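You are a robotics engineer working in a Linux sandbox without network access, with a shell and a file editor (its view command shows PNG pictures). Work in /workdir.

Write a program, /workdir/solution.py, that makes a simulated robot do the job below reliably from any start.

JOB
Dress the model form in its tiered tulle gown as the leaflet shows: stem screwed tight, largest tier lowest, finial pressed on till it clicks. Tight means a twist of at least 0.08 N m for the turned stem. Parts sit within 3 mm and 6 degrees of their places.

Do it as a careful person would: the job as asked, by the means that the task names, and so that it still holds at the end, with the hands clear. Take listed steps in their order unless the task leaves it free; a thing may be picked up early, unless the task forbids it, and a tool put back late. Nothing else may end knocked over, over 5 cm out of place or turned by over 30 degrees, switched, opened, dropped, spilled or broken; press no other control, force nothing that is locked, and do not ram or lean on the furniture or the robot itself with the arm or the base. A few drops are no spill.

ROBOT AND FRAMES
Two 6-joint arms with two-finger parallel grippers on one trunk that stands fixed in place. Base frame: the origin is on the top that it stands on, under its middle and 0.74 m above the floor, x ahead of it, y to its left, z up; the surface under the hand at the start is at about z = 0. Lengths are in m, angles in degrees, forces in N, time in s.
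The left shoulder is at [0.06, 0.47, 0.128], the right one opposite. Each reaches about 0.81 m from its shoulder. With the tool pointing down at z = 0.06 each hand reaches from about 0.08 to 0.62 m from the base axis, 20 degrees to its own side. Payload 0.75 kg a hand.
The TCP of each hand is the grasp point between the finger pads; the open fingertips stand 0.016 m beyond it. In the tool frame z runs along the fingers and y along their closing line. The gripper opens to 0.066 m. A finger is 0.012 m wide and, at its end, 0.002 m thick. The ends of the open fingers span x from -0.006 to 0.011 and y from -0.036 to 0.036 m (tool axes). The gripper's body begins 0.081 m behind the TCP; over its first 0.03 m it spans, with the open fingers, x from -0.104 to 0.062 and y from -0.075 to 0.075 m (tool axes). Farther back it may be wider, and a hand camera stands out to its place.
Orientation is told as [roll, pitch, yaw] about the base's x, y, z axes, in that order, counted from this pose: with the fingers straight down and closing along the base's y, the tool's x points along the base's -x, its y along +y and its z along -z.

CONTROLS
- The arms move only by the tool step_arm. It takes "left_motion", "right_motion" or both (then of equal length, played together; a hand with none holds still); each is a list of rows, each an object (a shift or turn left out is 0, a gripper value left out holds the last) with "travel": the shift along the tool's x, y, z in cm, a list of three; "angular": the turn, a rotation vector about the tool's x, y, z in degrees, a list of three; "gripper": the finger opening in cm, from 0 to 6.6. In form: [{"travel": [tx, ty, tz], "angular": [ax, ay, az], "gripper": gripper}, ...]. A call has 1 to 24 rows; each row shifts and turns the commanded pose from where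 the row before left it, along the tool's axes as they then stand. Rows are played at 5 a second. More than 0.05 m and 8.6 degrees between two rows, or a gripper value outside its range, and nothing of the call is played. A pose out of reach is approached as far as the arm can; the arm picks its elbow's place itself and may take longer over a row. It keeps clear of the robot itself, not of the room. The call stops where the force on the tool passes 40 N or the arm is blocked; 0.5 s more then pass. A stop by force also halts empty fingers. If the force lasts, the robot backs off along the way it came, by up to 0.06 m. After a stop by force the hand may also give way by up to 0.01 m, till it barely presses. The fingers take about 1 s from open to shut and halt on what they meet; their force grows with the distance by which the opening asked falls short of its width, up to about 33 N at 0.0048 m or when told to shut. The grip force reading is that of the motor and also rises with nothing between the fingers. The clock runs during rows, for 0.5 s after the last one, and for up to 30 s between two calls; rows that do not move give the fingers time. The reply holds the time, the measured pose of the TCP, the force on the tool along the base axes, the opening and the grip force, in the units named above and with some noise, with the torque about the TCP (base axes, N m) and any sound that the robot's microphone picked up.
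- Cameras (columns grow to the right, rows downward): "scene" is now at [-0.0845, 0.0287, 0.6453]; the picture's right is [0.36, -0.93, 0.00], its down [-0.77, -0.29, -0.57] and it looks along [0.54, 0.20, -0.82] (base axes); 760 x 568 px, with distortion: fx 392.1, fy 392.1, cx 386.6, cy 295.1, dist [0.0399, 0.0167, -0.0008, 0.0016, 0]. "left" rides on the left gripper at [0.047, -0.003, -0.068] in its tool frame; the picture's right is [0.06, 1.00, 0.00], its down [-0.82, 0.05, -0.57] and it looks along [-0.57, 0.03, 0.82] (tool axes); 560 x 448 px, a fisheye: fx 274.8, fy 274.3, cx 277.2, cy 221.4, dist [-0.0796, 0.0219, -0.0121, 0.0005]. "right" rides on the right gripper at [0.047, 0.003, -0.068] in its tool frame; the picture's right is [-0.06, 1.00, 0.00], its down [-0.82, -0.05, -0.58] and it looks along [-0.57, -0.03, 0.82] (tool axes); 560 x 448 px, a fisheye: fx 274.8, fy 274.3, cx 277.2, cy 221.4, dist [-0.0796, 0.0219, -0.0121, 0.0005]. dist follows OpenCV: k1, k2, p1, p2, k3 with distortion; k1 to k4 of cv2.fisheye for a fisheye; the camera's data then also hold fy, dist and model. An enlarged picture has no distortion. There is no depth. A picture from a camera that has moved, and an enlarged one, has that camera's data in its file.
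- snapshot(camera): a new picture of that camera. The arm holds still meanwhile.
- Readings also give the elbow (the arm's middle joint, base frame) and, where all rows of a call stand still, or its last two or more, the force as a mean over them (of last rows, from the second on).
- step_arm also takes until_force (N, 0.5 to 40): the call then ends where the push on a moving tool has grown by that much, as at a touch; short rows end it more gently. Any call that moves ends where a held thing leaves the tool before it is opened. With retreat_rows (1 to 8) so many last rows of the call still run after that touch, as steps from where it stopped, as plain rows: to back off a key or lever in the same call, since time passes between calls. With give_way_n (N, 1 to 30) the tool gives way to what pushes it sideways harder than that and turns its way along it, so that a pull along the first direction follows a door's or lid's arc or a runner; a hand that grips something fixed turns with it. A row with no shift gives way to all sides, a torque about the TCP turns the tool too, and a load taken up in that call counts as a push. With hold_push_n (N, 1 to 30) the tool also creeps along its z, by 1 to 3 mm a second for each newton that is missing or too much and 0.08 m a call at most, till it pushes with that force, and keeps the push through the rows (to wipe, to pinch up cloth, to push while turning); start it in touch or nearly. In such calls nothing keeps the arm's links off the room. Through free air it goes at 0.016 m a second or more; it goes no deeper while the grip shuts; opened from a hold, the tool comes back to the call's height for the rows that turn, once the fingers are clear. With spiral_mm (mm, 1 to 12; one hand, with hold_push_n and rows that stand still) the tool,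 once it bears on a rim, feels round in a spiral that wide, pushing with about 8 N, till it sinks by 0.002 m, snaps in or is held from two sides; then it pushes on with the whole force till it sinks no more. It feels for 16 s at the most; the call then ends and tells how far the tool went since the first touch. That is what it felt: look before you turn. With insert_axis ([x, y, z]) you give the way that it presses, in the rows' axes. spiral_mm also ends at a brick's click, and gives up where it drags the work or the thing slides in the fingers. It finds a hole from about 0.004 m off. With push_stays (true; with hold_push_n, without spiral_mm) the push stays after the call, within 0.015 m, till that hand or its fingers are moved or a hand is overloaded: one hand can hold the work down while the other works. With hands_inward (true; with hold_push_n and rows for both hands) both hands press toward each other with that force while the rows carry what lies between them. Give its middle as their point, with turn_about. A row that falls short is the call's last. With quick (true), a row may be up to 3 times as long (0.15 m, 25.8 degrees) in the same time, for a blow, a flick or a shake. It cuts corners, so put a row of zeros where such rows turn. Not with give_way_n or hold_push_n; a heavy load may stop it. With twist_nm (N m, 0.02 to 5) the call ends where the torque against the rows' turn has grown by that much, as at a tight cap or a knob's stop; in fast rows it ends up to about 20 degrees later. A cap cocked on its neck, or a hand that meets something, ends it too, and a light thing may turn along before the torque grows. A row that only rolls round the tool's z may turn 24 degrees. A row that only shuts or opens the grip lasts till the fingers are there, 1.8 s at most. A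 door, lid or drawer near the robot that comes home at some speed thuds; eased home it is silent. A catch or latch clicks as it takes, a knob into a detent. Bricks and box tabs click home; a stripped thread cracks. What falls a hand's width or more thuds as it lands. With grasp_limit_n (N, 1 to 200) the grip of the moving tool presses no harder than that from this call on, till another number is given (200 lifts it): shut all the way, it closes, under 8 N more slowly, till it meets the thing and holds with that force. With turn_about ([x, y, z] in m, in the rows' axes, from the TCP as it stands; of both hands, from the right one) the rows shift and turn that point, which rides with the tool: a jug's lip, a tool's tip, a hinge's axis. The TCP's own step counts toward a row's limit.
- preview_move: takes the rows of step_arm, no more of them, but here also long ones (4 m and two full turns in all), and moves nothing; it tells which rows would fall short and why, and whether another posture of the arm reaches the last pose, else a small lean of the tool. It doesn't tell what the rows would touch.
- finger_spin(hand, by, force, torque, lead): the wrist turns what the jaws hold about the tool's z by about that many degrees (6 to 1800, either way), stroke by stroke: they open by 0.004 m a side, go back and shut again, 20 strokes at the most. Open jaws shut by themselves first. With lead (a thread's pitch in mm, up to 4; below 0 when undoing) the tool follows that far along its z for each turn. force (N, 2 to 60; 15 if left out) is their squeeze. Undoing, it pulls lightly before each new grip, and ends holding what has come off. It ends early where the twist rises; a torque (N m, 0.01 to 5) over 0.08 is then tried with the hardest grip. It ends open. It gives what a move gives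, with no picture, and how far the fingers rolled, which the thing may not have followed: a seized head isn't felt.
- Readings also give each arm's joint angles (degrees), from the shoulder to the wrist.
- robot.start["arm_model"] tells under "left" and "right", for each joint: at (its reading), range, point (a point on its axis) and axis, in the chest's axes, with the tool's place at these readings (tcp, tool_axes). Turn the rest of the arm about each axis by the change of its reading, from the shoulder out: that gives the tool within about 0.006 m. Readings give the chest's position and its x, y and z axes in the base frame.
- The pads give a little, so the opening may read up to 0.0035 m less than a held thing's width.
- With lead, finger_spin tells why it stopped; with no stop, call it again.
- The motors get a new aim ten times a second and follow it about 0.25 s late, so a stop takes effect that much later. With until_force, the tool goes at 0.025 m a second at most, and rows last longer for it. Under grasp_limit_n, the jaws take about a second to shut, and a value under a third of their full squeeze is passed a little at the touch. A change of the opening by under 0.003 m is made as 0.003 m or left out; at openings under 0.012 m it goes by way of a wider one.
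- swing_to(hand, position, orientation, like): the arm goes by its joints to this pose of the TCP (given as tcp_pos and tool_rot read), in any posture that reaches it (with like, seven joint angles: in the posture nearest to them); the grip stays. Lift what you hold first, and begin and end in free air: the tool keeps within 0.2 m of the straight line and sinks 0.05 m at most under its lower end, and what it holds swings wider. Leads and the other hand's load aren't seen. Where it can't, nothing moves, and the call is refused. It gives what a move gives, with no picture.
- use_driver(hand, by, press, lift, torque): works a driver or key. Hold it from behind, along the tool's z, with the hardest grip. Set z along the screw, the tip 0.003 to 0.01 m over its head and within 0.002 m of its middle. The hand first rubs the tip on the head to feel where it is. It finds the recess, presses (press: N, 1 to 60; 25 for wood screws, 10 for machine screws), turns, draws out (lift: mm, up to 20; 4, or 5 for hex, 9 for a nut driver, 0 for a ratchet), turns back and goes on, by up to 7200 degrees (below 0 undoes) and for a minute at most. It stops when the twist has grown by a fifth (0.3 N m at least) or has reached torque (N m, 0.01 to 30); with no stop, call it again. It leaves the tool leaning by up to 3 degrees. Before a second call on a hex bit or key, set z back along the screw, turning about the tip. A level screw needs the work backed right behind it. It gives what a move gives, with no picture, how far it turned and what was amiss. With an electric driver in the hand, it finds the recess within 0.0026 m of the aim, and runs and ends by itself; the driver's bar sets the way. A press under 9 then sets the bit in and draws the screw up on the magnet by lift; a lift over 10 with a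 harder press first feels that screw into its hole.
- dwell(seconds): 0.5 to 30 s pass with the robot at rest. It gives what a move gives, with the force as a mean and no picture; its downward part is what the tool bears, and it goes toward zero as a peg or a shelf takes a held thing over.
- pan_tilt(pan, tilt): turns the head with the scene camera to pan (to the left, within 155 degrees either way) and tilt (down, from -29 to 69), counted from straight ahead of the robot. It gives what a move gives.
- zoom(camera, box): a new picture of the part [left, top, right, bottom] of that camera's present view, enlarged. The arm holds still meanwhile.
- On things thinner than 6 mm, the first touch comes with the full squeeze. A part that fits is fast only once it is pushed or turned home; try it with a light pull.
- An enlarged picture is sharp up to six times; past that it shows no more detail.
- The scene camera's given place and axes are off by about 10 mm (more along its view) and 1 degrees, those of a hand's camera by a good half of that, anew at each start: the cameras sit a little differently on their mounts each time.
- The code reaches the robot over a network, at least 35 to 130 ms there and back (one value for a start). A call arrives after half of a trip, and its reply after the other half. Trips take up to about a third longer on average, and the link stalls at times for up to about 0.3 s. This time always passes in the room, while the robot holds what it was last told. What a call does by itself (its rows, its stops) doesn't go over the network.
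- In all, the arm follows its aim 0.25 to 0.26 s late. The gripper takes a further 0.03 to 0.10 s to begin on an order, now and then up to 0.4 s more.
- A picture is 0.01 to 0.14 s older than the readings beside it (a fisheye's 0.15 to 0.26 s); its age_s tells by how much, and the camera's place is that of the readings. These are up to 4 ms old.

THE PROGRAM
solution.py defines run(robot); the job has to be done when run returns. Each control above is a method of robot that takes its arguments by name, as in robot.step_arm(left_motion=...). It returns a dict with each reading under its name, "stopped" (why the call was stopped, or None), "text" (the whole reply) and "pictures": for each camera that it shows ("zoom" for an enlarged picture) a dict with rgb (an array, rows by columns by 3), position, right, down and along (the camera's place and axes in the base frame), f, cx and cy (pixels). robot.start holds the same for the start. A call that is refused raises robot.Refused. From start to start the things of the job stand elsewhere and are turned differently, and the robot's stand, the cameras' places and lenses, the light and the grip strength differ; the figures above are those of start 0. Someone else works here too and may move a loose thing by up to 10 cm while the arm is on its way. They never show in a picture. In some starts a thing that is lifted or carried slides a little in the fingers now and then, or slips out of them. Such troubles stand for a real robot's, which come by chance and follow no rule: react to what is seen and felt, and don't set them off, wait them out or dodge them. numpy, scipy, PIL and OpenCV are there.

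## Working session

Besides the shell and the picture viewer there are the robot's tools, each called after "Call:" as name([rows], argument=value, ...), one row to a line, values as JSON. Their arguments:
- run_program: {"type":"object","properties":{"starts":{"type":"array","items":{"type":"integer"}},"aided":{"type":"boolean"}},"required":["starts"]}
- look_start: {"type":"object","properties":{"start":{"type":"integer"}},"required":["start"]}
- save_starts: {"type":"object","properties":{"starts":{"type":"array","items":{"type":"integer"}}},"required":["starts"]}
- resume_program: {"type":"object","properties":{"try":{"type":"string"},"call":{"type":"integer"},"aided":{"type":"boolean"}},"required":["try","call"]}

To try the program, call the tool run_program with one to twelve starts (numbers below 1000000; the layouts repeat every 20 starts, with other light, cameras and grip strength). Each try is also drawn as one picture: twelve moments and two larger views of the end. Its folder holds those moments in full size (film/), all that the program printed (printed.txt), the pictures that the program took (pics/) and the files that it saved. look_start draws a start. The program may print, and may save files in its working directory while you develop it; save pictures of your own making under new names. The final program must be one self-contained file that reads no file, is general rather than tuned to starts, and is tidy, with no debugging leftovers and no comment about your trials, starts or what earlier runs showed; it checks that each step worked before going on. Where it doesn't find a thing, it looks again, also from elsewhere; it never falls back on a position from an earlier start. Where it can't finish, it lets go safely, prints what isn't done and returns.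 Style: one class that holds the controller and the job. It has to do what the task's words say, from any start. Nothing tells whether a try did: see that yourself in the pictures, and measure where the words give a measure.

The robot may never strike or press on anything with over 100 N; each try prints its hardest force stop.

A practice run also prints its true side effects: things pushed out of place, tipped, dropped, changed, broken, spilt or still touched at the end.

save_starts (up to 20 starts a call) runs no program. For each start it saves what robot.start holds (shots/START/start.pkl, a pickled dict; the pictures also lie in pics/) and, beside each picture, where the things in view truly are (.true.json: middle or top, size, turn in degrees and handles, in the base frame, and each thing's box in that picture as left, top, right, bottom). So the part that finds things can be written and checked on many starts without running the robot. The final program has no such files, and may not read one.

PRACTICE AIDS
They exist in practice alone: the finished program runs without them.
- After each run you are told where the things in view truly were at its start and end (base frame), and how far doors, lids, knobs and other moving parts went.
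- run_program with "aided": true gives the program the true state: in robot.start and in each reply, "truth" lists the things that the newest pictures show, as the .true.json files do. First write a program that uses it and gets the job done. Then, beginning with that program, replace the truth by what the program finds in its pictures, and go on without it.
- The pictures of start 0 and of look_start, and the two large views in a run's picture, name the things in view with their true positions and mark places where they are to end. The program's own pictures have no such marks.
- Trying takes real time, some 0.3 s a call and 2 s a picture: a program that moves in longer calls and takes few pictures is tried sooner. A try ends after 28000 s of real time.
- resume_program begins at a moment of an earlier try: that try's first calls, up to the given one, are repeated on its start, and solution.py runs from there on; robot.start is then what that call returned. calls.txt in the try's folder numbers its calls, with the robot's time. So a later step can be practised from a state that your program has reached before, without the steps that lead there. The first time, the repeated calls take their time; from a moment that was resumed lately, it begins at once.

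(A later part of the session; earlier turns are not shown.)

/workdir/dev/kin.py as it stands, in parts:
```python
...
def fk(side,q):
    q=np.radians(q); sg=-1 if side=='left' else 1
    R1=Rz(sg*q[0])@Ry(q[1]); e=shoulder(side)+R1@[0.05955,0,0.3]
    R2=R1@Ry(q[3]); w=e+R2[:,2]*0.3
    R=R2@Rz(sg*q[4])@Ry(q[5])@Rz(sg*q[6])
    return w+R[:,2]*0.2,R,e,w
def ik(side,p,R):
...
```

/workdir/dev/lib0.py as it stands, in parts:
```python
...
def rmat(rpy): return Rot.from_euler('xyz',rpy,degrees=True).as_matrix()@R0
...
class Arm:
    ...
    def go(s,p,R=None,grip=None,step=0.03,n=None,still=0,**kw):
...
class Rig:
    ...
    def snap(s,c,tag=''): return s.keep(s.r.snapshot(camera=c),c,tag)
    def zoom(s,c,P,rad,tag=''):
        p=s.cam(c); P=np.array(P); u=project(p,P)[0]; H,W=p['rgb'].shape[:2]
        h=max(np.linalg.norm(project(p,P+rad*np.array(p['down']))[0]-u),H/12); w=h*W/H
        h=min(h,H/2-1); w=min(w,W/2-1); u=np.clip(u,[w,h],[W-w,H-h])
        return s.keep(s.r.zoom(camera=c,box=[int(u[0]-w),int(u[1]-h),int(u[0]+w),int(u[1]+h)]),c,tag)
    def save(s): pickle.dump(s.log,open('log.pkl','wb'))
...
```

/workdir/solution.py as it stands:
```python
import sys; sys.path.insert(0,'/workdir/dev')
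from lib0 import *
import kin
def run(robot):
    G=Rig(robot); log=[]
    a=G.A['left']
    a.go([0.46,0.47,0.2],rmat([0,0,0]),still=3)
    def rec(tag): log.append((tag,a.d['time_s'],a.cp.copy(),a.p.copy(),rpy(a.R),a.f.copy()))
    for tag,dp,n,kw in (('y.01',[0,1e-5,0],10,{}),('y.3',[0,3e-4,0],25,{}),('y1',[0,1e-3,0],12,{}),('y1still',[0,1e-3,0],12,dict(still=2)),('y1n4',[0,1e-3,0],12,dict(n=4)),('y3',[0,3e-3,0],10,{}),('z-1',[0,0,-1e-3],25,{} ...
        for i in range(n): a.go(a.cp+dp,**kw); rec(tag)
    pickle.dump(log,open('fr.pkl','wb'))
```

```bash
cd /workdir; python3 - <<'EOF'
import pickle,sys,numpy as np
np.set_printoptions(precision=1,suppress=True,linewidth=220)
L=pickle.load(open('runs/009_start0/fr.pkl','rb'))
tags=[]
for l in L:
    if l[0] not in tags: tags.append(l[0])
for t in tags:
    E=np.array([(l[3]-l[2])*1000 for l in L if l[0]==t]); print(t); print(E.T)
EOF
```

```text
y.01
[[-2.7 -2.6 -2.4 -2.3 -2.1 -2.  -1.9 -1.8 -1.7 -1.6]
 [-1.4 -1.4 -1.3 -1.3 -1.3 -1.3 -1.2 -1.2 -1.1 -1.1]
 [ 1.9  2.   2.   2.   2.   2.   2.   2.   2.   2. ]]
y.3
[[-1.6 -1.6 -1.6 -1.5 -1.4 -1.2 -1.2 -0.9 -0.9 -0.9 -1.1 -1.1 -0.8 -0.8 -0.7 -0.6 -0.6 -0.6 -0.7 -0.7 -0.7 -0.6 -0.5 -0.5 -0.5]
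 [-1.4 -1.7 -1.  -1.3 -1.5 -1.5 -1.7 -1.4 -1.6 -1.9 -1.9 -2.1 -1.8 -2.1 -1.9 -1.6 -1.7 -1.5 -1.3 -1.4 -0.8 -1.1 -1.3 -1.6 -1.6]
 [ 2.   1.8  2.   2.   2.1  2.   2.   1.8  1.7  1.5  1.3  1.2  1.5  1.4  1.4  1.4  1.3  1.1  1.1  1.1  1.1  1.1  1.1  1.2  1.1]]
y1
[[-0.3 -0.3 -0.6 -0.3 -0.2 -0.4 -0.3 -0.4 -0.4 -0.3 -0.3 -0.3]
 [-1.1 -1.7 -1.7 -1.2 -1.6 -1.3 -1.4 -1.  -1.5 -0.7 -1.2 -0.4]
 [ 1.   1.   0.8  1.   1.   1.1  1.1  0.8  0.8  0.9  0.9  0.9]]
y1still
[[-0.3 -0.3 -0.3 -0.5 -0.4 -0.1 -0.1 -0.1  0.  -0.2 -0.4 -0.5]
 [-1.  -0.5 -1.4 -0.8 -1.2 -1.7 -1.3 -0.7 -1.6 -1.4 -0.7 -1.4]
 [ 0.9  0.9  0.9  0.9  0.9  1.   1.   1.1  1.1  0.9  0.9  0.7]]
y1n4
[[-0.3 -0.4 -0.2 -0.3 -0.4 -0.3 -0.2 -0.1 -0.3 -0.3 -0.2 -0.6]
 [-1.2 -1.2 -1.3 -1.3 -1.2 -1.1 -1.  -0.6  0.3 -0.6 -0.   0.7]
 [ 0.5  0.7  0.7  0.7  1.1  0.9  1.2  1.2  0.9  0.9  0.9  1.1]]
y3
[[-0.8 -0.9 -1.3 -1.4 -1.  -1.1 -1.4 -1.1 -1.8 -1.7]
 [ 0.2 -0.   0.5  0.4  0.6  0.3 -0.3  0.6  0.4 -0. ]
 [ 0.7  0.9  0.9  0.7  0.4  0.5  0.2 -0.1  0.3  0.1]]
z-1
[[-1.7 -1.6 -1.2 -0.3  0.2  0.6  0.2  0.3  0.6 -0.2  0.2  0.6  0.5  0.9  1.2  0.8  1.   0.9  0.4 -0.1  0.3 -0.3  0.1  0.5  0. ]
 [ 0.9  1.   1.1  1.3  1.4  1.4  1.5  1.6  1.5  1.1  1.2  1.6  1.6  1.8  1.8  1.7  1.8  2.1  1.8  1.5  1.5  1.7  1.7  1.8  1.5]
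 [ 1.8  2.8  3.7  3.9  4.6  4.8  4.1  4.9  4.7  3.4  4.1  3.9  4.7  4.6  4.7  3.8  4.4  4.5  3.6  2.6  3.3  2.6  3.4  3.9  3.1]]
z-3
[[0.6 0.6 0.  0.7 1.1 0.6 0.6 0.  0.5 0.9]
 [1.7 1.5 1.7 1.6 1.8 1.5 1.9 1.4 1.8 1.8]
 [4.  3.6 3.4 4.  5.2 5.  4.7 4.3 4.7 5. ]]
x1
[[-0.3 -0.9 -1.8 -2.4 -1.8 -2.1 -1.9 -2.  -1.5 -0.9 -1.6 -1.3 -0.8 -1.5 -1.1 -1.1 -1.  -1.5 -1.  -1.5]
 [ 1.7  1.7  1.8  1.9  2.2  2.3  2.4  2.9  2.9  2.4  2.4  2.5  2.9  2.9  3.1  3.1  3.4  3.2  3.5  2.8]
 [ 4.1  2.6  1.2 -0.2  0.5  0.2  0.1 -0.4  0.4  1.   0.6  0.   0.2 -0.3 -0.5  0.  -0.6  0.1  0.  -0.3]]
y-1u
[[-1.2 -0.7 -0.6 -0.4 -0.   0.1  0.1  0.1  0.4  0.8  0.8  0.9  1.   1. ]
 [ 3.7  3.5  3.4  3.3  3.   3.7  3.2  3.5  3.   2.3  2.8  3.3  2.7  3.6]
 [ 0.2  0.2  0.   0.   0.   0.  -0.1 -0.1 -0.2 -0.1 -0.1 -0.3 -0.2 -0.3]]
```

```bash
cd /workdir; cat > dev/e6.py <<'EOF'
import sys; sys.path.insert(0,'/workdir/dev')
from lib0 import *
import kin
def run(robot):
    G=Rig(robot)
    for k,s in (('left',1),('right',-1)):
        a=G.A[k]; a.go(np.r_[a.cp[:2],max(a.cp[2],0.22)])
        q0=kin.ik(k,a.cp,a.cR); q1=kin.ik(k,np.array([0.17,s*0.66,0.3]),rmat([0,0,s*60]))
        n=int(abs(q1-q0).max()/5)+4
        for i in range(1,n+1,4):
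            p,R,_,_=kin.fk(k,q0+(q1-q0)*min(i+3,n)/n); a.go(p,R)
    d=robot.pan_tilt(pan=20,tilt=57); print(list(d['pictures']))
    G.base['scene']=G.snap('scene')
    for x in (0.14,0.40):
        for y in (-0.1,0.17,0.45): G.zoom('scene',[x,y,0.03],0.19,'tile')
    G.save()
EOF
cp dev/e6.py solution.py
```

```text
(no output)
```

Call:
run_program(starts=[20,21,22,23,24,25,26,27,28,29], aided=true)

```text
start 20: the program ran to its end; ended at 13 s after 19 calls; force stops 0; side effects: none; picture: runs/010_start20/film.png
truly, at the start (base frame, m): model form foot middle [0.288, 0.11, 0.017], turned -93.0 degrees; hoop cage middle [0.185, -0.145, 0.038], turned 103.0 degrees; largest tulle tier middle [0.391, 0.477, 0.056], turned -140.0 degrees; large tulle tier middle [0.442, 0.234, 0.046], turned 90.0 degrees; medium tulle tier middle [0.421, -0.079, 0.04], turned -79.0 degrees; small tulle tier middle [0.444, 0.072, 0.033], turned 84.0 degrees; satin sash middle [0.279, 0.29, 0.014], turned 141.0 degrees; model bodice middle [0.134, 0.168, 0.04], turned 169.0 degrees; neck ruff middle [0.18, 0.36, 0.006], turned 26.0 degrees; pearl choker middle [0.125, 0.066, 0.004], turned -38.0 degrees; turned stem middle [0.263, 0.007, 0.014], turned 19.0 degrees; neck finial middle [0.199, 0.258, 0.01], turned -110.0 degrees; feed block middle [0.445, -0.5, 0.027], turned -90.0 degrees; rubber buffer middle [0.295, -0.418, 0.007], turned -90.0 degrees; thumb nut middle [0.445, -0.595, 0.008], turned 90.0 degrees; fluter yoke middle [0.39, -0.325, 0.014], turned -90.0 degrees
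truly, at the end (base frame, m): model form foot middle [0.288, 0.11, 0.017], turned -93.0 degrees; hoop cage middle [0.185, -0.145, 0.038], turned 103.0 degrees; largest tulle tier middle [0.391, 0.477, 0.056], turned -140.0 degrees; large tulle tier middle [0.442, 0.234, 0.046], turned 90.0 degrees; medium tulle tier middle [0.421, -0.079, 0.04], turned -79.0 degrees; small tulle tier middle [0.444, 0.072, 0.033], turned 84.0 degrees; satin sash middle [0.279, 0.29, 0.014], turned 141.0 degrees; model bodice middle [0.134, 0.168, 0.04], turned 169.0 degrees; neck ruff middle [0.18, 0.36, 0.006], turned 26.0 degrees; pearl choker middle [0.125, 0.066, 0.004], turned -38.0 degrees; turned stem middle [0.263, 0.007, 0.014], turned 19.0 degrees; neck finial middle [0.199, 0.258, 0.01], turned -110.0 degrees; chalk puffer middle [0.315, 0.709, 0.022], turned -90.0 degrees; crank roller middle [0.305, -0.815, 0.034], turned -90.0 degrees; plain roller middle [0.365, -0.795, 0.045], turned -90.0 degrees; chalk cartridge middle [0.395, 0.635, 0.022], turned 90.0 degrees
[]

start 21: the program ran to its end; ended at 13 s after 19 calls; force stops 0; side effects: none; picture: runs/010_start21/film.png
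truly, at the start (base frame, m): model form foot middle [0.241, 0.108, 0.017], turned 173.0 degrees; hoop cage middle [0.136, -0.07, 0.038], turned -27.0 degrees; largest tulle tier middle [0.435, 0.428, 0.056], turned 90.0 degrees; large tulle tier middle [0.429, 0.243, 0.046], turned 82.0 degrees; medium tulle tier middle [0.416, -0.099, 0.04], turned 28.0 degrees; small tulle tier middle [0.384, 0.067, 0.033], turned 76.0 degrees; satin sash middle [0.213, 0.243, 0.014], turned 139.0 degrees; model bodice middle [0.102, 0.139, 0.04], turned -157.0 degrees; neck ruff middle [0.273, 0.328, 0.006], turned -10.0 degrees; pearl choker middle [0.293, 0.219, 0.004], turned 167.0 degrees; turned stem middle [0.099, 0.232, 0.014], turned 59.0 degrees; neck finial middle [0.275, 0.442, 0.01], turned 143.0 degrees; feed block middle [0.445, -0.5, 0.027], turned -90.0 degrees; rubber buffer middle [0.295, -0.418, 0.007], turned -90.0 degrees; thumb nut middle [0.445, -0.595, 0.008], turned 90.0 degrees; fluter yoke middle [0.39, -0.325, 0.014], turned -90.0 degrees
truly, at the end (base frame, m): model form foot middle [0.241, 0.108, 0.017], turned 173.0 degrees; hoop cage middle [0.136, -0.07, 0.038], turned -27.0 degrees; largest tulle tier middle [0.435, 0.428, 0.056], turned 90.0 degrees; large tulle tier middle [0.429, 0.243, 0.046], turned 82.0 degrees; medium tulle tier middle [0.416, -0.099, 0.04], turned 28.0 degrees; small tulle tier middle [0.384, 0.067, 0.033], turned 76.0 degrees; satin sash middle [0.213, 0.243, 0.014], turned 139.0 degrees; model bodice middle [0.102, 0.139, 0.04], turned -157.0 degrees; neck ruff middle [0.273, 0.328, 0.006], turned -10.0 degrees; pearl choker middle [0.293, 0.219, 0.004], turned 167.0 degrees; turned stem middle [0.099, 0.232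, 0.014], turned 59.0 degrees; neck finial middle [0.275, 0.442, 0.01], turned 143.0 degrees; chalk puffer middle [0.315, 0.709, 0.022], turned -90.0 degrees; crank roller middle [0.305, -0.815, 0.034], turned -90.0 degrees; plain roller middle [0.365, -0.795, 0.045], turned -90.0 degrees; chalk cartridge middle [0.395, 0.635, 0.022], turned 90.0 degrees
[]

start 22: the program ran to its end; ended at 15 s after 20 calls; force stops 0; side effects: none; picture: runs/010_start22/film.png
truly, at the start (base frame, m): model form foot middle [0.196, 0.177, 0.017], turned -154.0 degrees; hoop cage middle [0.318, -0.026, 0.038], turned -122.0 degrees; largest tulle tier middle [0.411, 0.437, 0.056], turned 90.0 degrees; large tulle tier middle [0.44, 0.255, 0.046], turned 90.0 degrees; medium tulle tier middle [0.514, -0.116, 0.04], turned -170.0 degrees; small tulle tier middle [0.465, 0.08, 0.033], turned 90.0 degrees; satin sash middle [0.312, 0.149, 0.014], turned 130.0 degrees; model bodice middle [0.255, 0.498, 0.04], turned 170.0 degrees; neck ruff middle [0.065, 0.335, 0.006], turned 69.0 degrees; pearl choker middle [0.093, 0.077, 0.004], turned -96.0 degrees; turned stem middle [0.258, 0.325, 0.014], turned 68.0 degrees; neck finial middle [0.264, 0.425, 0.01], turned -85.0 degrees; feed block middle [0.445, -0.5, 0.027], turned -90.0 degrees; rubber buffer middle [0.295, -0.418, 0.007], turned -90.0 degrees; thumb nut middle [0.445, -0.595, 0.008], turned 90.0 degrees; fluter yoke middle [0.39, -0.325, 0.014], turned -90.0 degrees
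truly, at the end (base frame, m): model form foot middle [0.196, 0.177, 0.017], turned -154.0 degrees; hoop cage middle [0.318, -0.026, 0.038], turned -122.0 degrees; largest tulle tier middle [0.411, 0.437, 0.056], turned 90.0 degrees; large tulle tier middle [0.44, 0.255, 0.046], turned 90.0 degrees; medium tulle tier middle [0.514, -0.116, 0.04], turned -170.0 degrees; small tulle tier middle [0.465, 0.08, 0.033], turned 90.0 degrees; satin sash middle [0.312, 0.149, 0.014], turned 130.0 degrees; model bodice middle [0.255, 0.498, 0.04], turned 170.0 degrees; neck ruff middle [0.065, 0.335, 0.006], turned 69.0 degrees; pearl choker middle [0.093, 0.077, 0.004], turned -96.0 degrees; turned stem middle [0.258, 0.325, 0.014], turned 68.0 degrees; neck finial middle [0.264, 0.425, 0.01], turned -85.0 degrees; chalk puffer middle [0.315, 0.709, 0.022], turned -90.0 degrees; crank roller middle [0.305, -0.815, 0.034], turned -90.0 degrees; plain roller middle [0.365, -0.795, 0.045], turned -90.0 degrees; chalk cartridge middle [0.395, 0.635, 0.022], turned 90.0 degrees
[]

start 23: the program ran to its end; ended at 14 s after 19 calls; force stops 0; side effects: none; picture: runs/010_start23/film.png
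truly, at the start (base frame, m): model form foot middle [0.273, 0.075, 0.017], turned -2.0 degrees; hoop cage middle [0.269, -0.127, 0.038], turned -45.0 degrees; largest tulle tier middle [0.386, 0.451, 0.056], turned 89.0 degrees; large tulle tier middle [0.44, 0.255, 0.046], turned 90.0 degrees; medium tulle tier middle [0.47, -0.157, 0.04], turned 106.0 degrees; small tulle tier middle [0.413, 0.036, 0.033], turned 65.0 degrees; satin sash middle [0.189, 0.306, 0.014], turned -99.0 degrees; model bodice middle [0.247, 0.428, 0.04], turned -16.0 degrees; neck ruff middle [0.294, 0.269, 0.006], turned -112.0 degrees; pearl choker middle [0.153, 0.047, 0.004], turned -27.0 degrees; turned stem middle [0.316, 0.188, 0.014], turned -135.0 degrees; neck finial middle [0.209, 0.246, 0.01], turned -149.0 degrees; feed block middle [0.445, -0.5, 0.027], turned -90.0 degrees; rubber buffer middle [0.295, -0.418, 0.007], turned -90.0 degrees; thumb nut middle [0.445, -0.595, 0.008], turned 90.0 degrees; fluter yoke middle [0.39, -0.325, 0.014], turned -90.0 degrees
truly, at the end (base frame, m): model form foot middle [0.273, 0.075, 0.017], turned -2.0 degrees; hoop cage middle [0.269, -0.127, 0.038], turned -45.0 degrees; largest tulle tier middle [0.386, 0.451, 0.056], turned 89.0 degrees; large tulle tier middle [0.44, 0.255, 0.046], turned 90.0 degrees; medium tulle tier middle [0.47, -0.157, 0.04], turned 106.0 degrees; small tulle tier middle [0.413, 0.036, 0.033], turned 65.0 degrees; satin sash middle [0.189, 0.306, 0.014], turned -99.0 degrees; model bodice middle [0.247, 0.428, 0.04], turned -16.0 degrees; neck ruff middle [0.294, 0.269, 0.006], turned -112.0 degrees; pearl choker middle [0.153, 0.047, 0.004], turned -27.0 degrees; turned stem middle [0.316, 0.188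, 0.014], turned -135.0 degrees; neck finial middle [0.209, 0.246, 0.01], turned -149.0 degrees; crank roller middle [0.305, -0.815, 0.034], turned -90.0 degrees; chalk puffer middle [0.315, 0.709, 0.022], turned -90.0 degrees; plain roller middle [0.365, -0.795, 0.045], turned -90.0 degrees; chalk cartridge middle [0.395, 0.635, 0.022], turned 90.0 degrees
[]

start 24: the program crashed; ended at 6 s after 6 calls; force stops 0; side effects: none; picture: runs/010_start24/film.png
truly, at the start (base frame, m): model form foot middle [0.317, 0.054, 0.017], turned -115.0 degrees; hoop cage middle [0.153, 0.089, 0.038], turned -87.0 degrees; largest tulle tier middle [0.436, 0.455, 0.056], turned 88.0 degrees; large tulle tier middle [0.396, 0.231, 0.046], turned 84.0 degrees; medium tulle tier middle [0.316, -0.138, 0.04], turned 108.0 degrees; small tulle tier middle [0.456, 0.08, 0.033], turned 88.0 degrees; satin sash middle [0.208, 0.203, 0.014], turned 132.0 degrees; model bodice middle [0.271, 0.381, 0.04], turned 176.0 degrees; neck ruff middle [0.092, 0.283, 0.006], turned 114.0 degrees; pearl choker middle [0.271, 0.284, 0.004], turned -110.0 degrees; turned stem middle [0.189, 0.314, 0.014], turned -19.0 degrees; neck finial middle [0.284, 0.467, 0.01], turned 63.0 degrees; chalk cartridge middle [0.395, 0.635, 0.022], turned 90.0 degrees; chalk puffer middle [0.315, 0.71, 0.022], turned -90.0 degrees; double bearing middle [0.295, -0.25, 0.015], turned -90.0 degrees; puffer lid middle [0.395, 0.71, 0.015], turned 90.0 degrees
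truly, at the end (base frame, m): model form foot middle [0.317, 0.054, 0.017], turned -115.0 degrees; hoop cage middle [0.153, 0.089, 0.038], turned -87.0 degrees; largest tulle tier middle [0.436, 0.455, 0.056], turned 88.0 degrees; large tulle tier middle [0.396, 0.231, 0.046], turned 84.0 degrees; medium tulle tier middle [0.316, -0.138, 0.04], turned 108.0 degrees; small tulle tier middle [0.456, 0.08, 0.033], turned 88.0 degrees; satin sash middle [0.208, 0.203, 0.014], turned 132.0 degrees; model bodice middle [0.271, 0.381, 0.04], turned 176.0 degrees; neck ruff middle [0.092, 0.283, 0.006], turned 114.0 degrees; pearl choker middle [0.271, 0.284, 0.004], turned -110.0 degrees; turned stem middle [0.189, 0.314, 0.014], turned -19.0 degrees; neck finial middle [0.284, 0.467, 0.01], turned 63.0 degrees; chalk puffer middle [0.315, 0.71, 0.022], turned -90.0 degrees; double bearing middle [0.295, -0.25, 0.015], turned -90.0 degrees; half bearing middle [0.22, -0.25, 0.008], turned -90.0 degrees; chalk cartridge middle [0.395, 0.635, 0.022], turned 90.0 degrees
Traceback (most recent call last):
  File "solution.py", line 9, in run
    n=int(abs(q1-q0).max()/5)+4
              ~~^~~
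TypeError: unsupported operand type(s) for -: 'float' and 'NoneType'

start 25: the program ran to its end; ended at 13 s after 19 calls; force stops 0; side effects: none; picture: runs/010_start25/film.png
truly, at the start (base frame, m): model form foot middle [0.079, 0.225, 0.017], turned -90.0 degrees; hoop cage middle [0.192, -0.08, 0.038], turned -75.0 degrees; largest tulle tier middle [0.38, 0.464, 0.056], turned -88.0 degrees; large tulle tier middle [0.411, 0.279, 0.046], turned 89.0 degrees; medium tulle tier middle [0.464, -0.151, 0.04], turned 177.0 degrees; small tulle tier middle [0.439, 0.001, 0.033], turned 100.0 degrees; satin sash middle [0.389, 0.124, 0.014], turned 155.0 degrees; model bodice middle [0.223, 0.093, 0.04], turned -15.0 degrees; neck ruff middle [0.244, 0.179, 0.006], turned -29.0 degrees; pearl choker middle [0.328, -0.012, 0.004], turned -69.0 degrees; turned stem middle [0.179, 0.271, 0.014], turned -128.0 degrees; neck finial middle [0.305, 0.091, 0.01], turned 175.0 degrees; feed block middle [0.445, -0.5, 0.027], turned -90.0 degrees; rubber buffer middle [0.295, -0.418, 0.007], turned -90.0 degrees; thumb nut middle [0.445, -0.595, 0.008], turned 90.0 degrees; fluter yoke middle [0.39, -0.325, 0.014], turned -90.0 degrees
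truly, at the end (base frame, m): model form foot middle [0.079, 0.225, 0.017], turned -90.0 degrees; hoop cage middle [0.192, -0.08, 0.038], turned -75.0 degrees; largest tulle tier middle [0.38, 0.464, 0.056], turned -88.0 degrees; large tulle tier middle [0.411, 0.279, 0.046], turned 89.0 degrees; medium tulle tier middle [0.464, -0.151, 0.04], turned 177.0 degrees; small tulle tier middle [0.439, 0.001, 0.033], turned 100.0 degrees; satin sash middle [0.389, 0.124, 0.014], turned 155.0 degrees; model bodice middle [0.223, 0.093, 0.04], turned -15.0 degrees; neck ruff middle [0.244, 0.179, 0.006], turned -29.0 degrees; pearl choker middle [0.328, -0.012, 0.004], turned -69.0 degrees; turned stem middle [0.179, 0.271, 0.014], turned -128.0 degrees; neck finial middle [0.305, 0.091, 0.01], turned 175.0 degrees; chalk puffer middle [0.315, 0.709, 0.022], turned -90.0 degrees; crank roller middle [0.305, -0.815, 0.034], turned -90.0 degrees; plain roller middle [0.365, -0.795, 0.045], turned -90.0 degrees; chalk cartridge middle [0.395, 0.635, 0.022], turned 90.0 degrees
[]

start 26: the program ran to its end; ended at 21 s after 23 calls; force stops 0; side effects: none; picture: runs/010_start26/film.png
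truly, at the start (base frame, m): model form foot middle [0.271, 0.069, 0.017], turned -67.0 degrees; hoop cage middle [0.202, -0.149, 0.038], turned 5.0 degrees; largest tulle tier middle [0.43, 0.44, 0.056], turned 90.0 degrees; large tulle tier middle [0.44, 0.255, 0.046], turned 90.0 degrees; medium tulle tier middle [0.422, -0.152, 0.04], turned 94.0 degrees; small tulle tier middle [0.459, 0.095, 0.033], turned 85.0 degrees; satin sash middle [0.267, 0.19, 0.014], turned -121.0 degrees; model bodice middle [0.225, 0.279, 0.04], turned 168.0 degrees; neck ruff middle [0.287, 0.475, 0.006], turned -22.0 degrees; pearl choker middle [0.405, -0.009, 0.004], turned 13.0 degrees; turned stem middle [0.1, 0.15, 0.014], turned -97.0 degrees; neck finial middle [0.047, 0.341, 0.01], turned -177.0 degrees; double bearing middle [0.295, -0.25, 0.015], turned -90.0 degrees; half bearing middle [0.22, -0.25, 0.008], turned -90.0 degrees; gown leaflet middle [0.629, 0.195, 0.133], turned -90.0 degrees; double bearing middle [0.295, -0.306, 0.015], turned -90.0 degrees
truly, at the end (base frame, m): model form foot middle [0.271, 0.069, 0.017], turned -67.0 degrees; hoop cage middle [0.202, -0.149, 0.038], turned 5.0 degrees; largest tulle tier middle [0.43, 0.44, 0.056], turned 90.0 degrees; large tulle tier middle [0.44, 0.255, 0.046], turned 90.0 degrees; medium tulle tier middle [0.422, -0.152, 0.04], turned 94.0 degrees; small tulle tier middle [0.459, 0.095, 0.033], turned 85.0 degrees; satin sash middle [0.267, 0.19, 0.014], turned -121.0 degrees; model bodice middle [0.225, 0.279, 0.04], turned 168.0 degrees; neck ruff middle [0.287, 0.475, 0.006], turned -22.0 degrees; pearl choker middle [0.405, -0.009, 0.004], turned 13.0 degrees; turned stem middle [0.1, 0.15,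 0.014], turned -97.0 degrees; neck finial middle [0.047, 0.341, 0.01], turned -177.0 degrees; crank roller middle [0.305, -0.815, 0.034], turned -90.0 degrees; chalk puffer middle [0.315, 0.709, 0.022], turned -90.0 degrees; plain roller middle [0.365, -0.795, 0.045], turned -90.0 degrees; chalk cartridge middle [0.395, 0.635, 0.022], turned 90.0 degrees
[]

start 27: the program ran to its end; ended at 13 s after 19 calls; force stops 0; side effects: none; picture: runs/010_start27/film.png
truly, at the start (base frame, m): model form foot middle [0.231, -0.031, 0.017], turned 171.0 degrees; hoop cage middle [0.23, -0.161, 0.038], turned 90.0 degrees; largest tulle tier middle [0.409, 0.449, 0.056], turned 94.0 degrees; large tulle tier middle [0.389, 0.25, 0.046], turned 94.0 degrees; medium tulle tier middle [0.415, -0.111, 0.04], turned -160.0 degrees; small tulle tier middle [0.425, 0.054, 0.033], turned 91.0 degrees; satin sash middle [0.262, 0.353, 0.014], turned -18.0 degrees; model bodice middle [0.145, 0.13, 0.04], turned -177.0 degrees; neck ruff middle [0.131, 0.35, 0.006], turned 12.0 degrees; pearl choker middle [0.25, 0.13, 0.004], turned 36.0 degrees; turned stem middle [0.213, 0.274, 0.014], turned 95.0 degrees; neck finial middle [0.266, 0.493, 0.01], turned -165.0 degrees; feed block middle [0.445, -0.5, 0.027], turned -90.0 degrees; rubber buffer middle [0.295, -0.418, 0.007], turned -90.0 degrees; thumb nut middle [0.445, -0.595, 0.008], turned 90.0 degrees; fluter yoke middle [0.39, -0.325, 0.014], turned -90.0 degrees
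truly, at the end (base frame, m): model form foot middle [0.231, -0.031, 0.017], turned 171.0 degrees; hoop cage middle [0.23, -0.161, 0.038], turned 90.0 degrees; largest tulle tier middle [0.409, 0.449, 0.056], turned 94.0 degrees; large tulle tier middle [0.389, 0.25, 0.046], turned 94.0 degrees; medium tulle tier middle [0.415, -0.111, 0.04], turned -160.0 degrees; small tulle tier middle [0.425, 0.054, 0.033], turned 91.0 degrees; satin sash middle [0.262, 0.353, 0.014], turned -18.0 degrees; model bodice middle [0.145, 0.13, 0.04], turned -177.0 degrees; neck ruff middle [0.131, 0.35, 0.006], turned 12.0 degrees; pearl choker middle [0.25, 0.13, 0.004], turned 36.0 degrees; turned stem middle [0.213, 0.274, 0.014], turned 95.0 degrees; neck finial middle [0.266, 0.493, 0.01], turned -165.0 degrees; chalk puffer middle [0.315, 0.709, 0.022], turned -90.0 degrees; crank roller middle [0.305, -0.815, 0.034], turned -90.0 degrees; plain roller middle [0.365, -0.795, 0.045], turned -90.0 degrees; chalk cartridge middle [0.395, 0.635, 0.022], turned 90.0 degrees
[]

start 28: the program ran to its end; ended at 14 s after 19 calls; force stops 0; side effects: none; picture: runs/010_start28/film.png
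truly, at the start (base frame, m): model form foot middle [0.31, 0.155, 0.017], turned -97.0 degrees; hoop cage middle [0.139, -0.038, 0.038], turned 38.0 degrees; largest tulle tier middle [0.398, 0.557, 0.056], turned 93.0 degrees; large tulle tier middle [0.399, 0.328, 0.046], turned 87.0 degrees; medium tulle tier middle [0.402, -0.017, 0.04], turned 34.0 degrees; small tulle tier middle [0.455, 0.164, 0.033], turned 94.0 degrees; satin sash middle [0.119, 0.198, 0.014], turned 166.0 degrees; model bodice middle [0.164, 0.59, 0.04], turned -4.0 degrees; neck ruff middle [0.197, 0.42, 0.006], turned 50.0 degrees; pearl choker middle [0.205, 0.095, 0.004], turned -58.0 degrees; turned stem middle [0.186, 0.285, 0.014], turned -76.0 degrees; neck finial middle [0.262, 0.261, 0.01], turned 79.0 degrees; feed block middle [0.445, -0.4, 0.027], turned -90.0 degrees; thumb nut middle [0.445, -0.495, 0.008], turned 90.0 degrees; thumb nut middle [0.445, -0.56, 0.008], turned 90.0 degrees; fluter leaflet middle [0.629, -0.47, 0.133], turned -90.0 degrees
truly, at the end (base frame, m): model form foot middle [0.31, 0.155, 0.017], turned -97.0 degrees; hoop cage middle [0.139, -0.038, 0.038], turned 38.0 degrees; largest tulle tier middle [0.398, 0.557, 0.056], turned 93.0 degrees; large tulle tier middle [0.399, 0.328, 0.046], turned 87.0 degrees; medium tulle tier middle [0.402, -0.017, 0.04], turned 34.0 degrees; small tulle tier middle [0.455, 0.164, 0.033], turned 94.0 degrees; satin sash middle [0.119, 0.198, 0.014], turned 166.0 degrees; model bodice middle [0.164, 0.59, 0.04], turned -4.0 degrees; neck ruff middle [0.197, 0.42, 0.006], turned 50.0 degrees; pearl choker middle [0.205, 0.095, 0.004], turned -58.0 degrees; turned stem middle [0.186, 0.285, 0.014], turned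 -76.0 degrees; neck finial middle [0.262, 0.261, 0.01], turned 79.0 degrees; crank roller middle [0.305, -0.715, 0.034], turned -90.0 degrees; plain roller middle [0.365, -0.695, 0.045], turned -90.0 degrees; chalk puffer middle [0.315, 0.809, 0.022], turned -90.0 degrees; chalk cartridge middle [0.395, 0.735, 0.022], turned 90.0 degrees
[]

start 29: the program ran to its end; ended at 21 s after 23 calls; force stops 0; side effects: none; picture: runs/010_start29/film.png
truly, at the start (base frame, m): model form foot middle [0.327, 0.033, 0.017], turned -60.0 degrees; hoop cage middle [0.138, -0.095, 0.038], turned -51.0 degrees; largest tulle tier middle [0.42, 0.467, 0.056], turned -179.0 degrees; large tulle tier middle [0.406, 0.266, 0.046], turned 88.0 degrees; medium tulle tier middle [0.466, -0.168, 0.04], turned -174.0 degrees; small tulle tier middle [0.465, 0.08, 0.033], turned 90.0 degrees; satin sash middle [0.204, 0.209, 0.014], turned 142.0 degrees; model bodice middle [0.165, 0.049, 0.04], turned -38.0 degrees; neck ruff middle [0.26, 0.425, 0.006], turned 114.0 degrees; pearl choker middle [0.282, -0.161, 0.004], turned -129.0 degrees; turned stem middle [0.336, 0.138, 0.014], turned -94.0 degrees; neck finial middle [0.132, 0.214, 0.01], turned -148.0 degrees; double bearing middle [0.295, -0.25, 0.015], turned -90.0 degrees; gown leaflet middle [0.638, 0.175, 0.133], turned -90.0 degrees; half bearing middle [0.22, -0.25, 0.008], turned -90.0 degrees; double bearing middle [0.295, -0.306, 0.015], turned -90.0 degrees
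truly, at the end (base frame, m): model form foot middle [0.327, 0.033, 0.017], turned -60.0 degrees; hoop cage middle [0.138, -0.095, 0.038], turned -51.0 degrees; largest tulle tier middle [0.42, 0.467, 0.056], turned -179.0 degrees; large tulle tier middle [0.406, 0.266, 0.046], turned 88.0 degrees; medium tulle tier middle [0.466, -0.168, 0.04], turned -174.0 degrees; small tulle tier middle [0.465, 0.08, 0.033], turned 90.0 degrees; satin sash middle [0.204, 0.209, 0.014], turned 142.0 degrees; model bodice middle [0.165, 0.049, 0.04], turned -38.0 degrees; neck ruff middle [0.26, 0.425, 0.006], turned 114.0 degrees; pearl choker middle [0.282, -0.161, 0.004], turned -129.0 degrees; turned stem middle [0.336, 0.138, 0.014], turned -94.0 degrees; neck finial middle [0.132, 0.214, 0.01], turned -148.0 degrees; crank roller middle [0.305, -0.815, 0.034], turned -90.0 degrees; chalk puffer middle [0.315, 0.709, 0.022], turned -90.0 degrees; plain roller middle [0.365, -0.795, 0.045], turned -90.0 degrees; chalk cartridge middle [0.395, 0.635, 0.022], turned 90.0 degrees
[]
```

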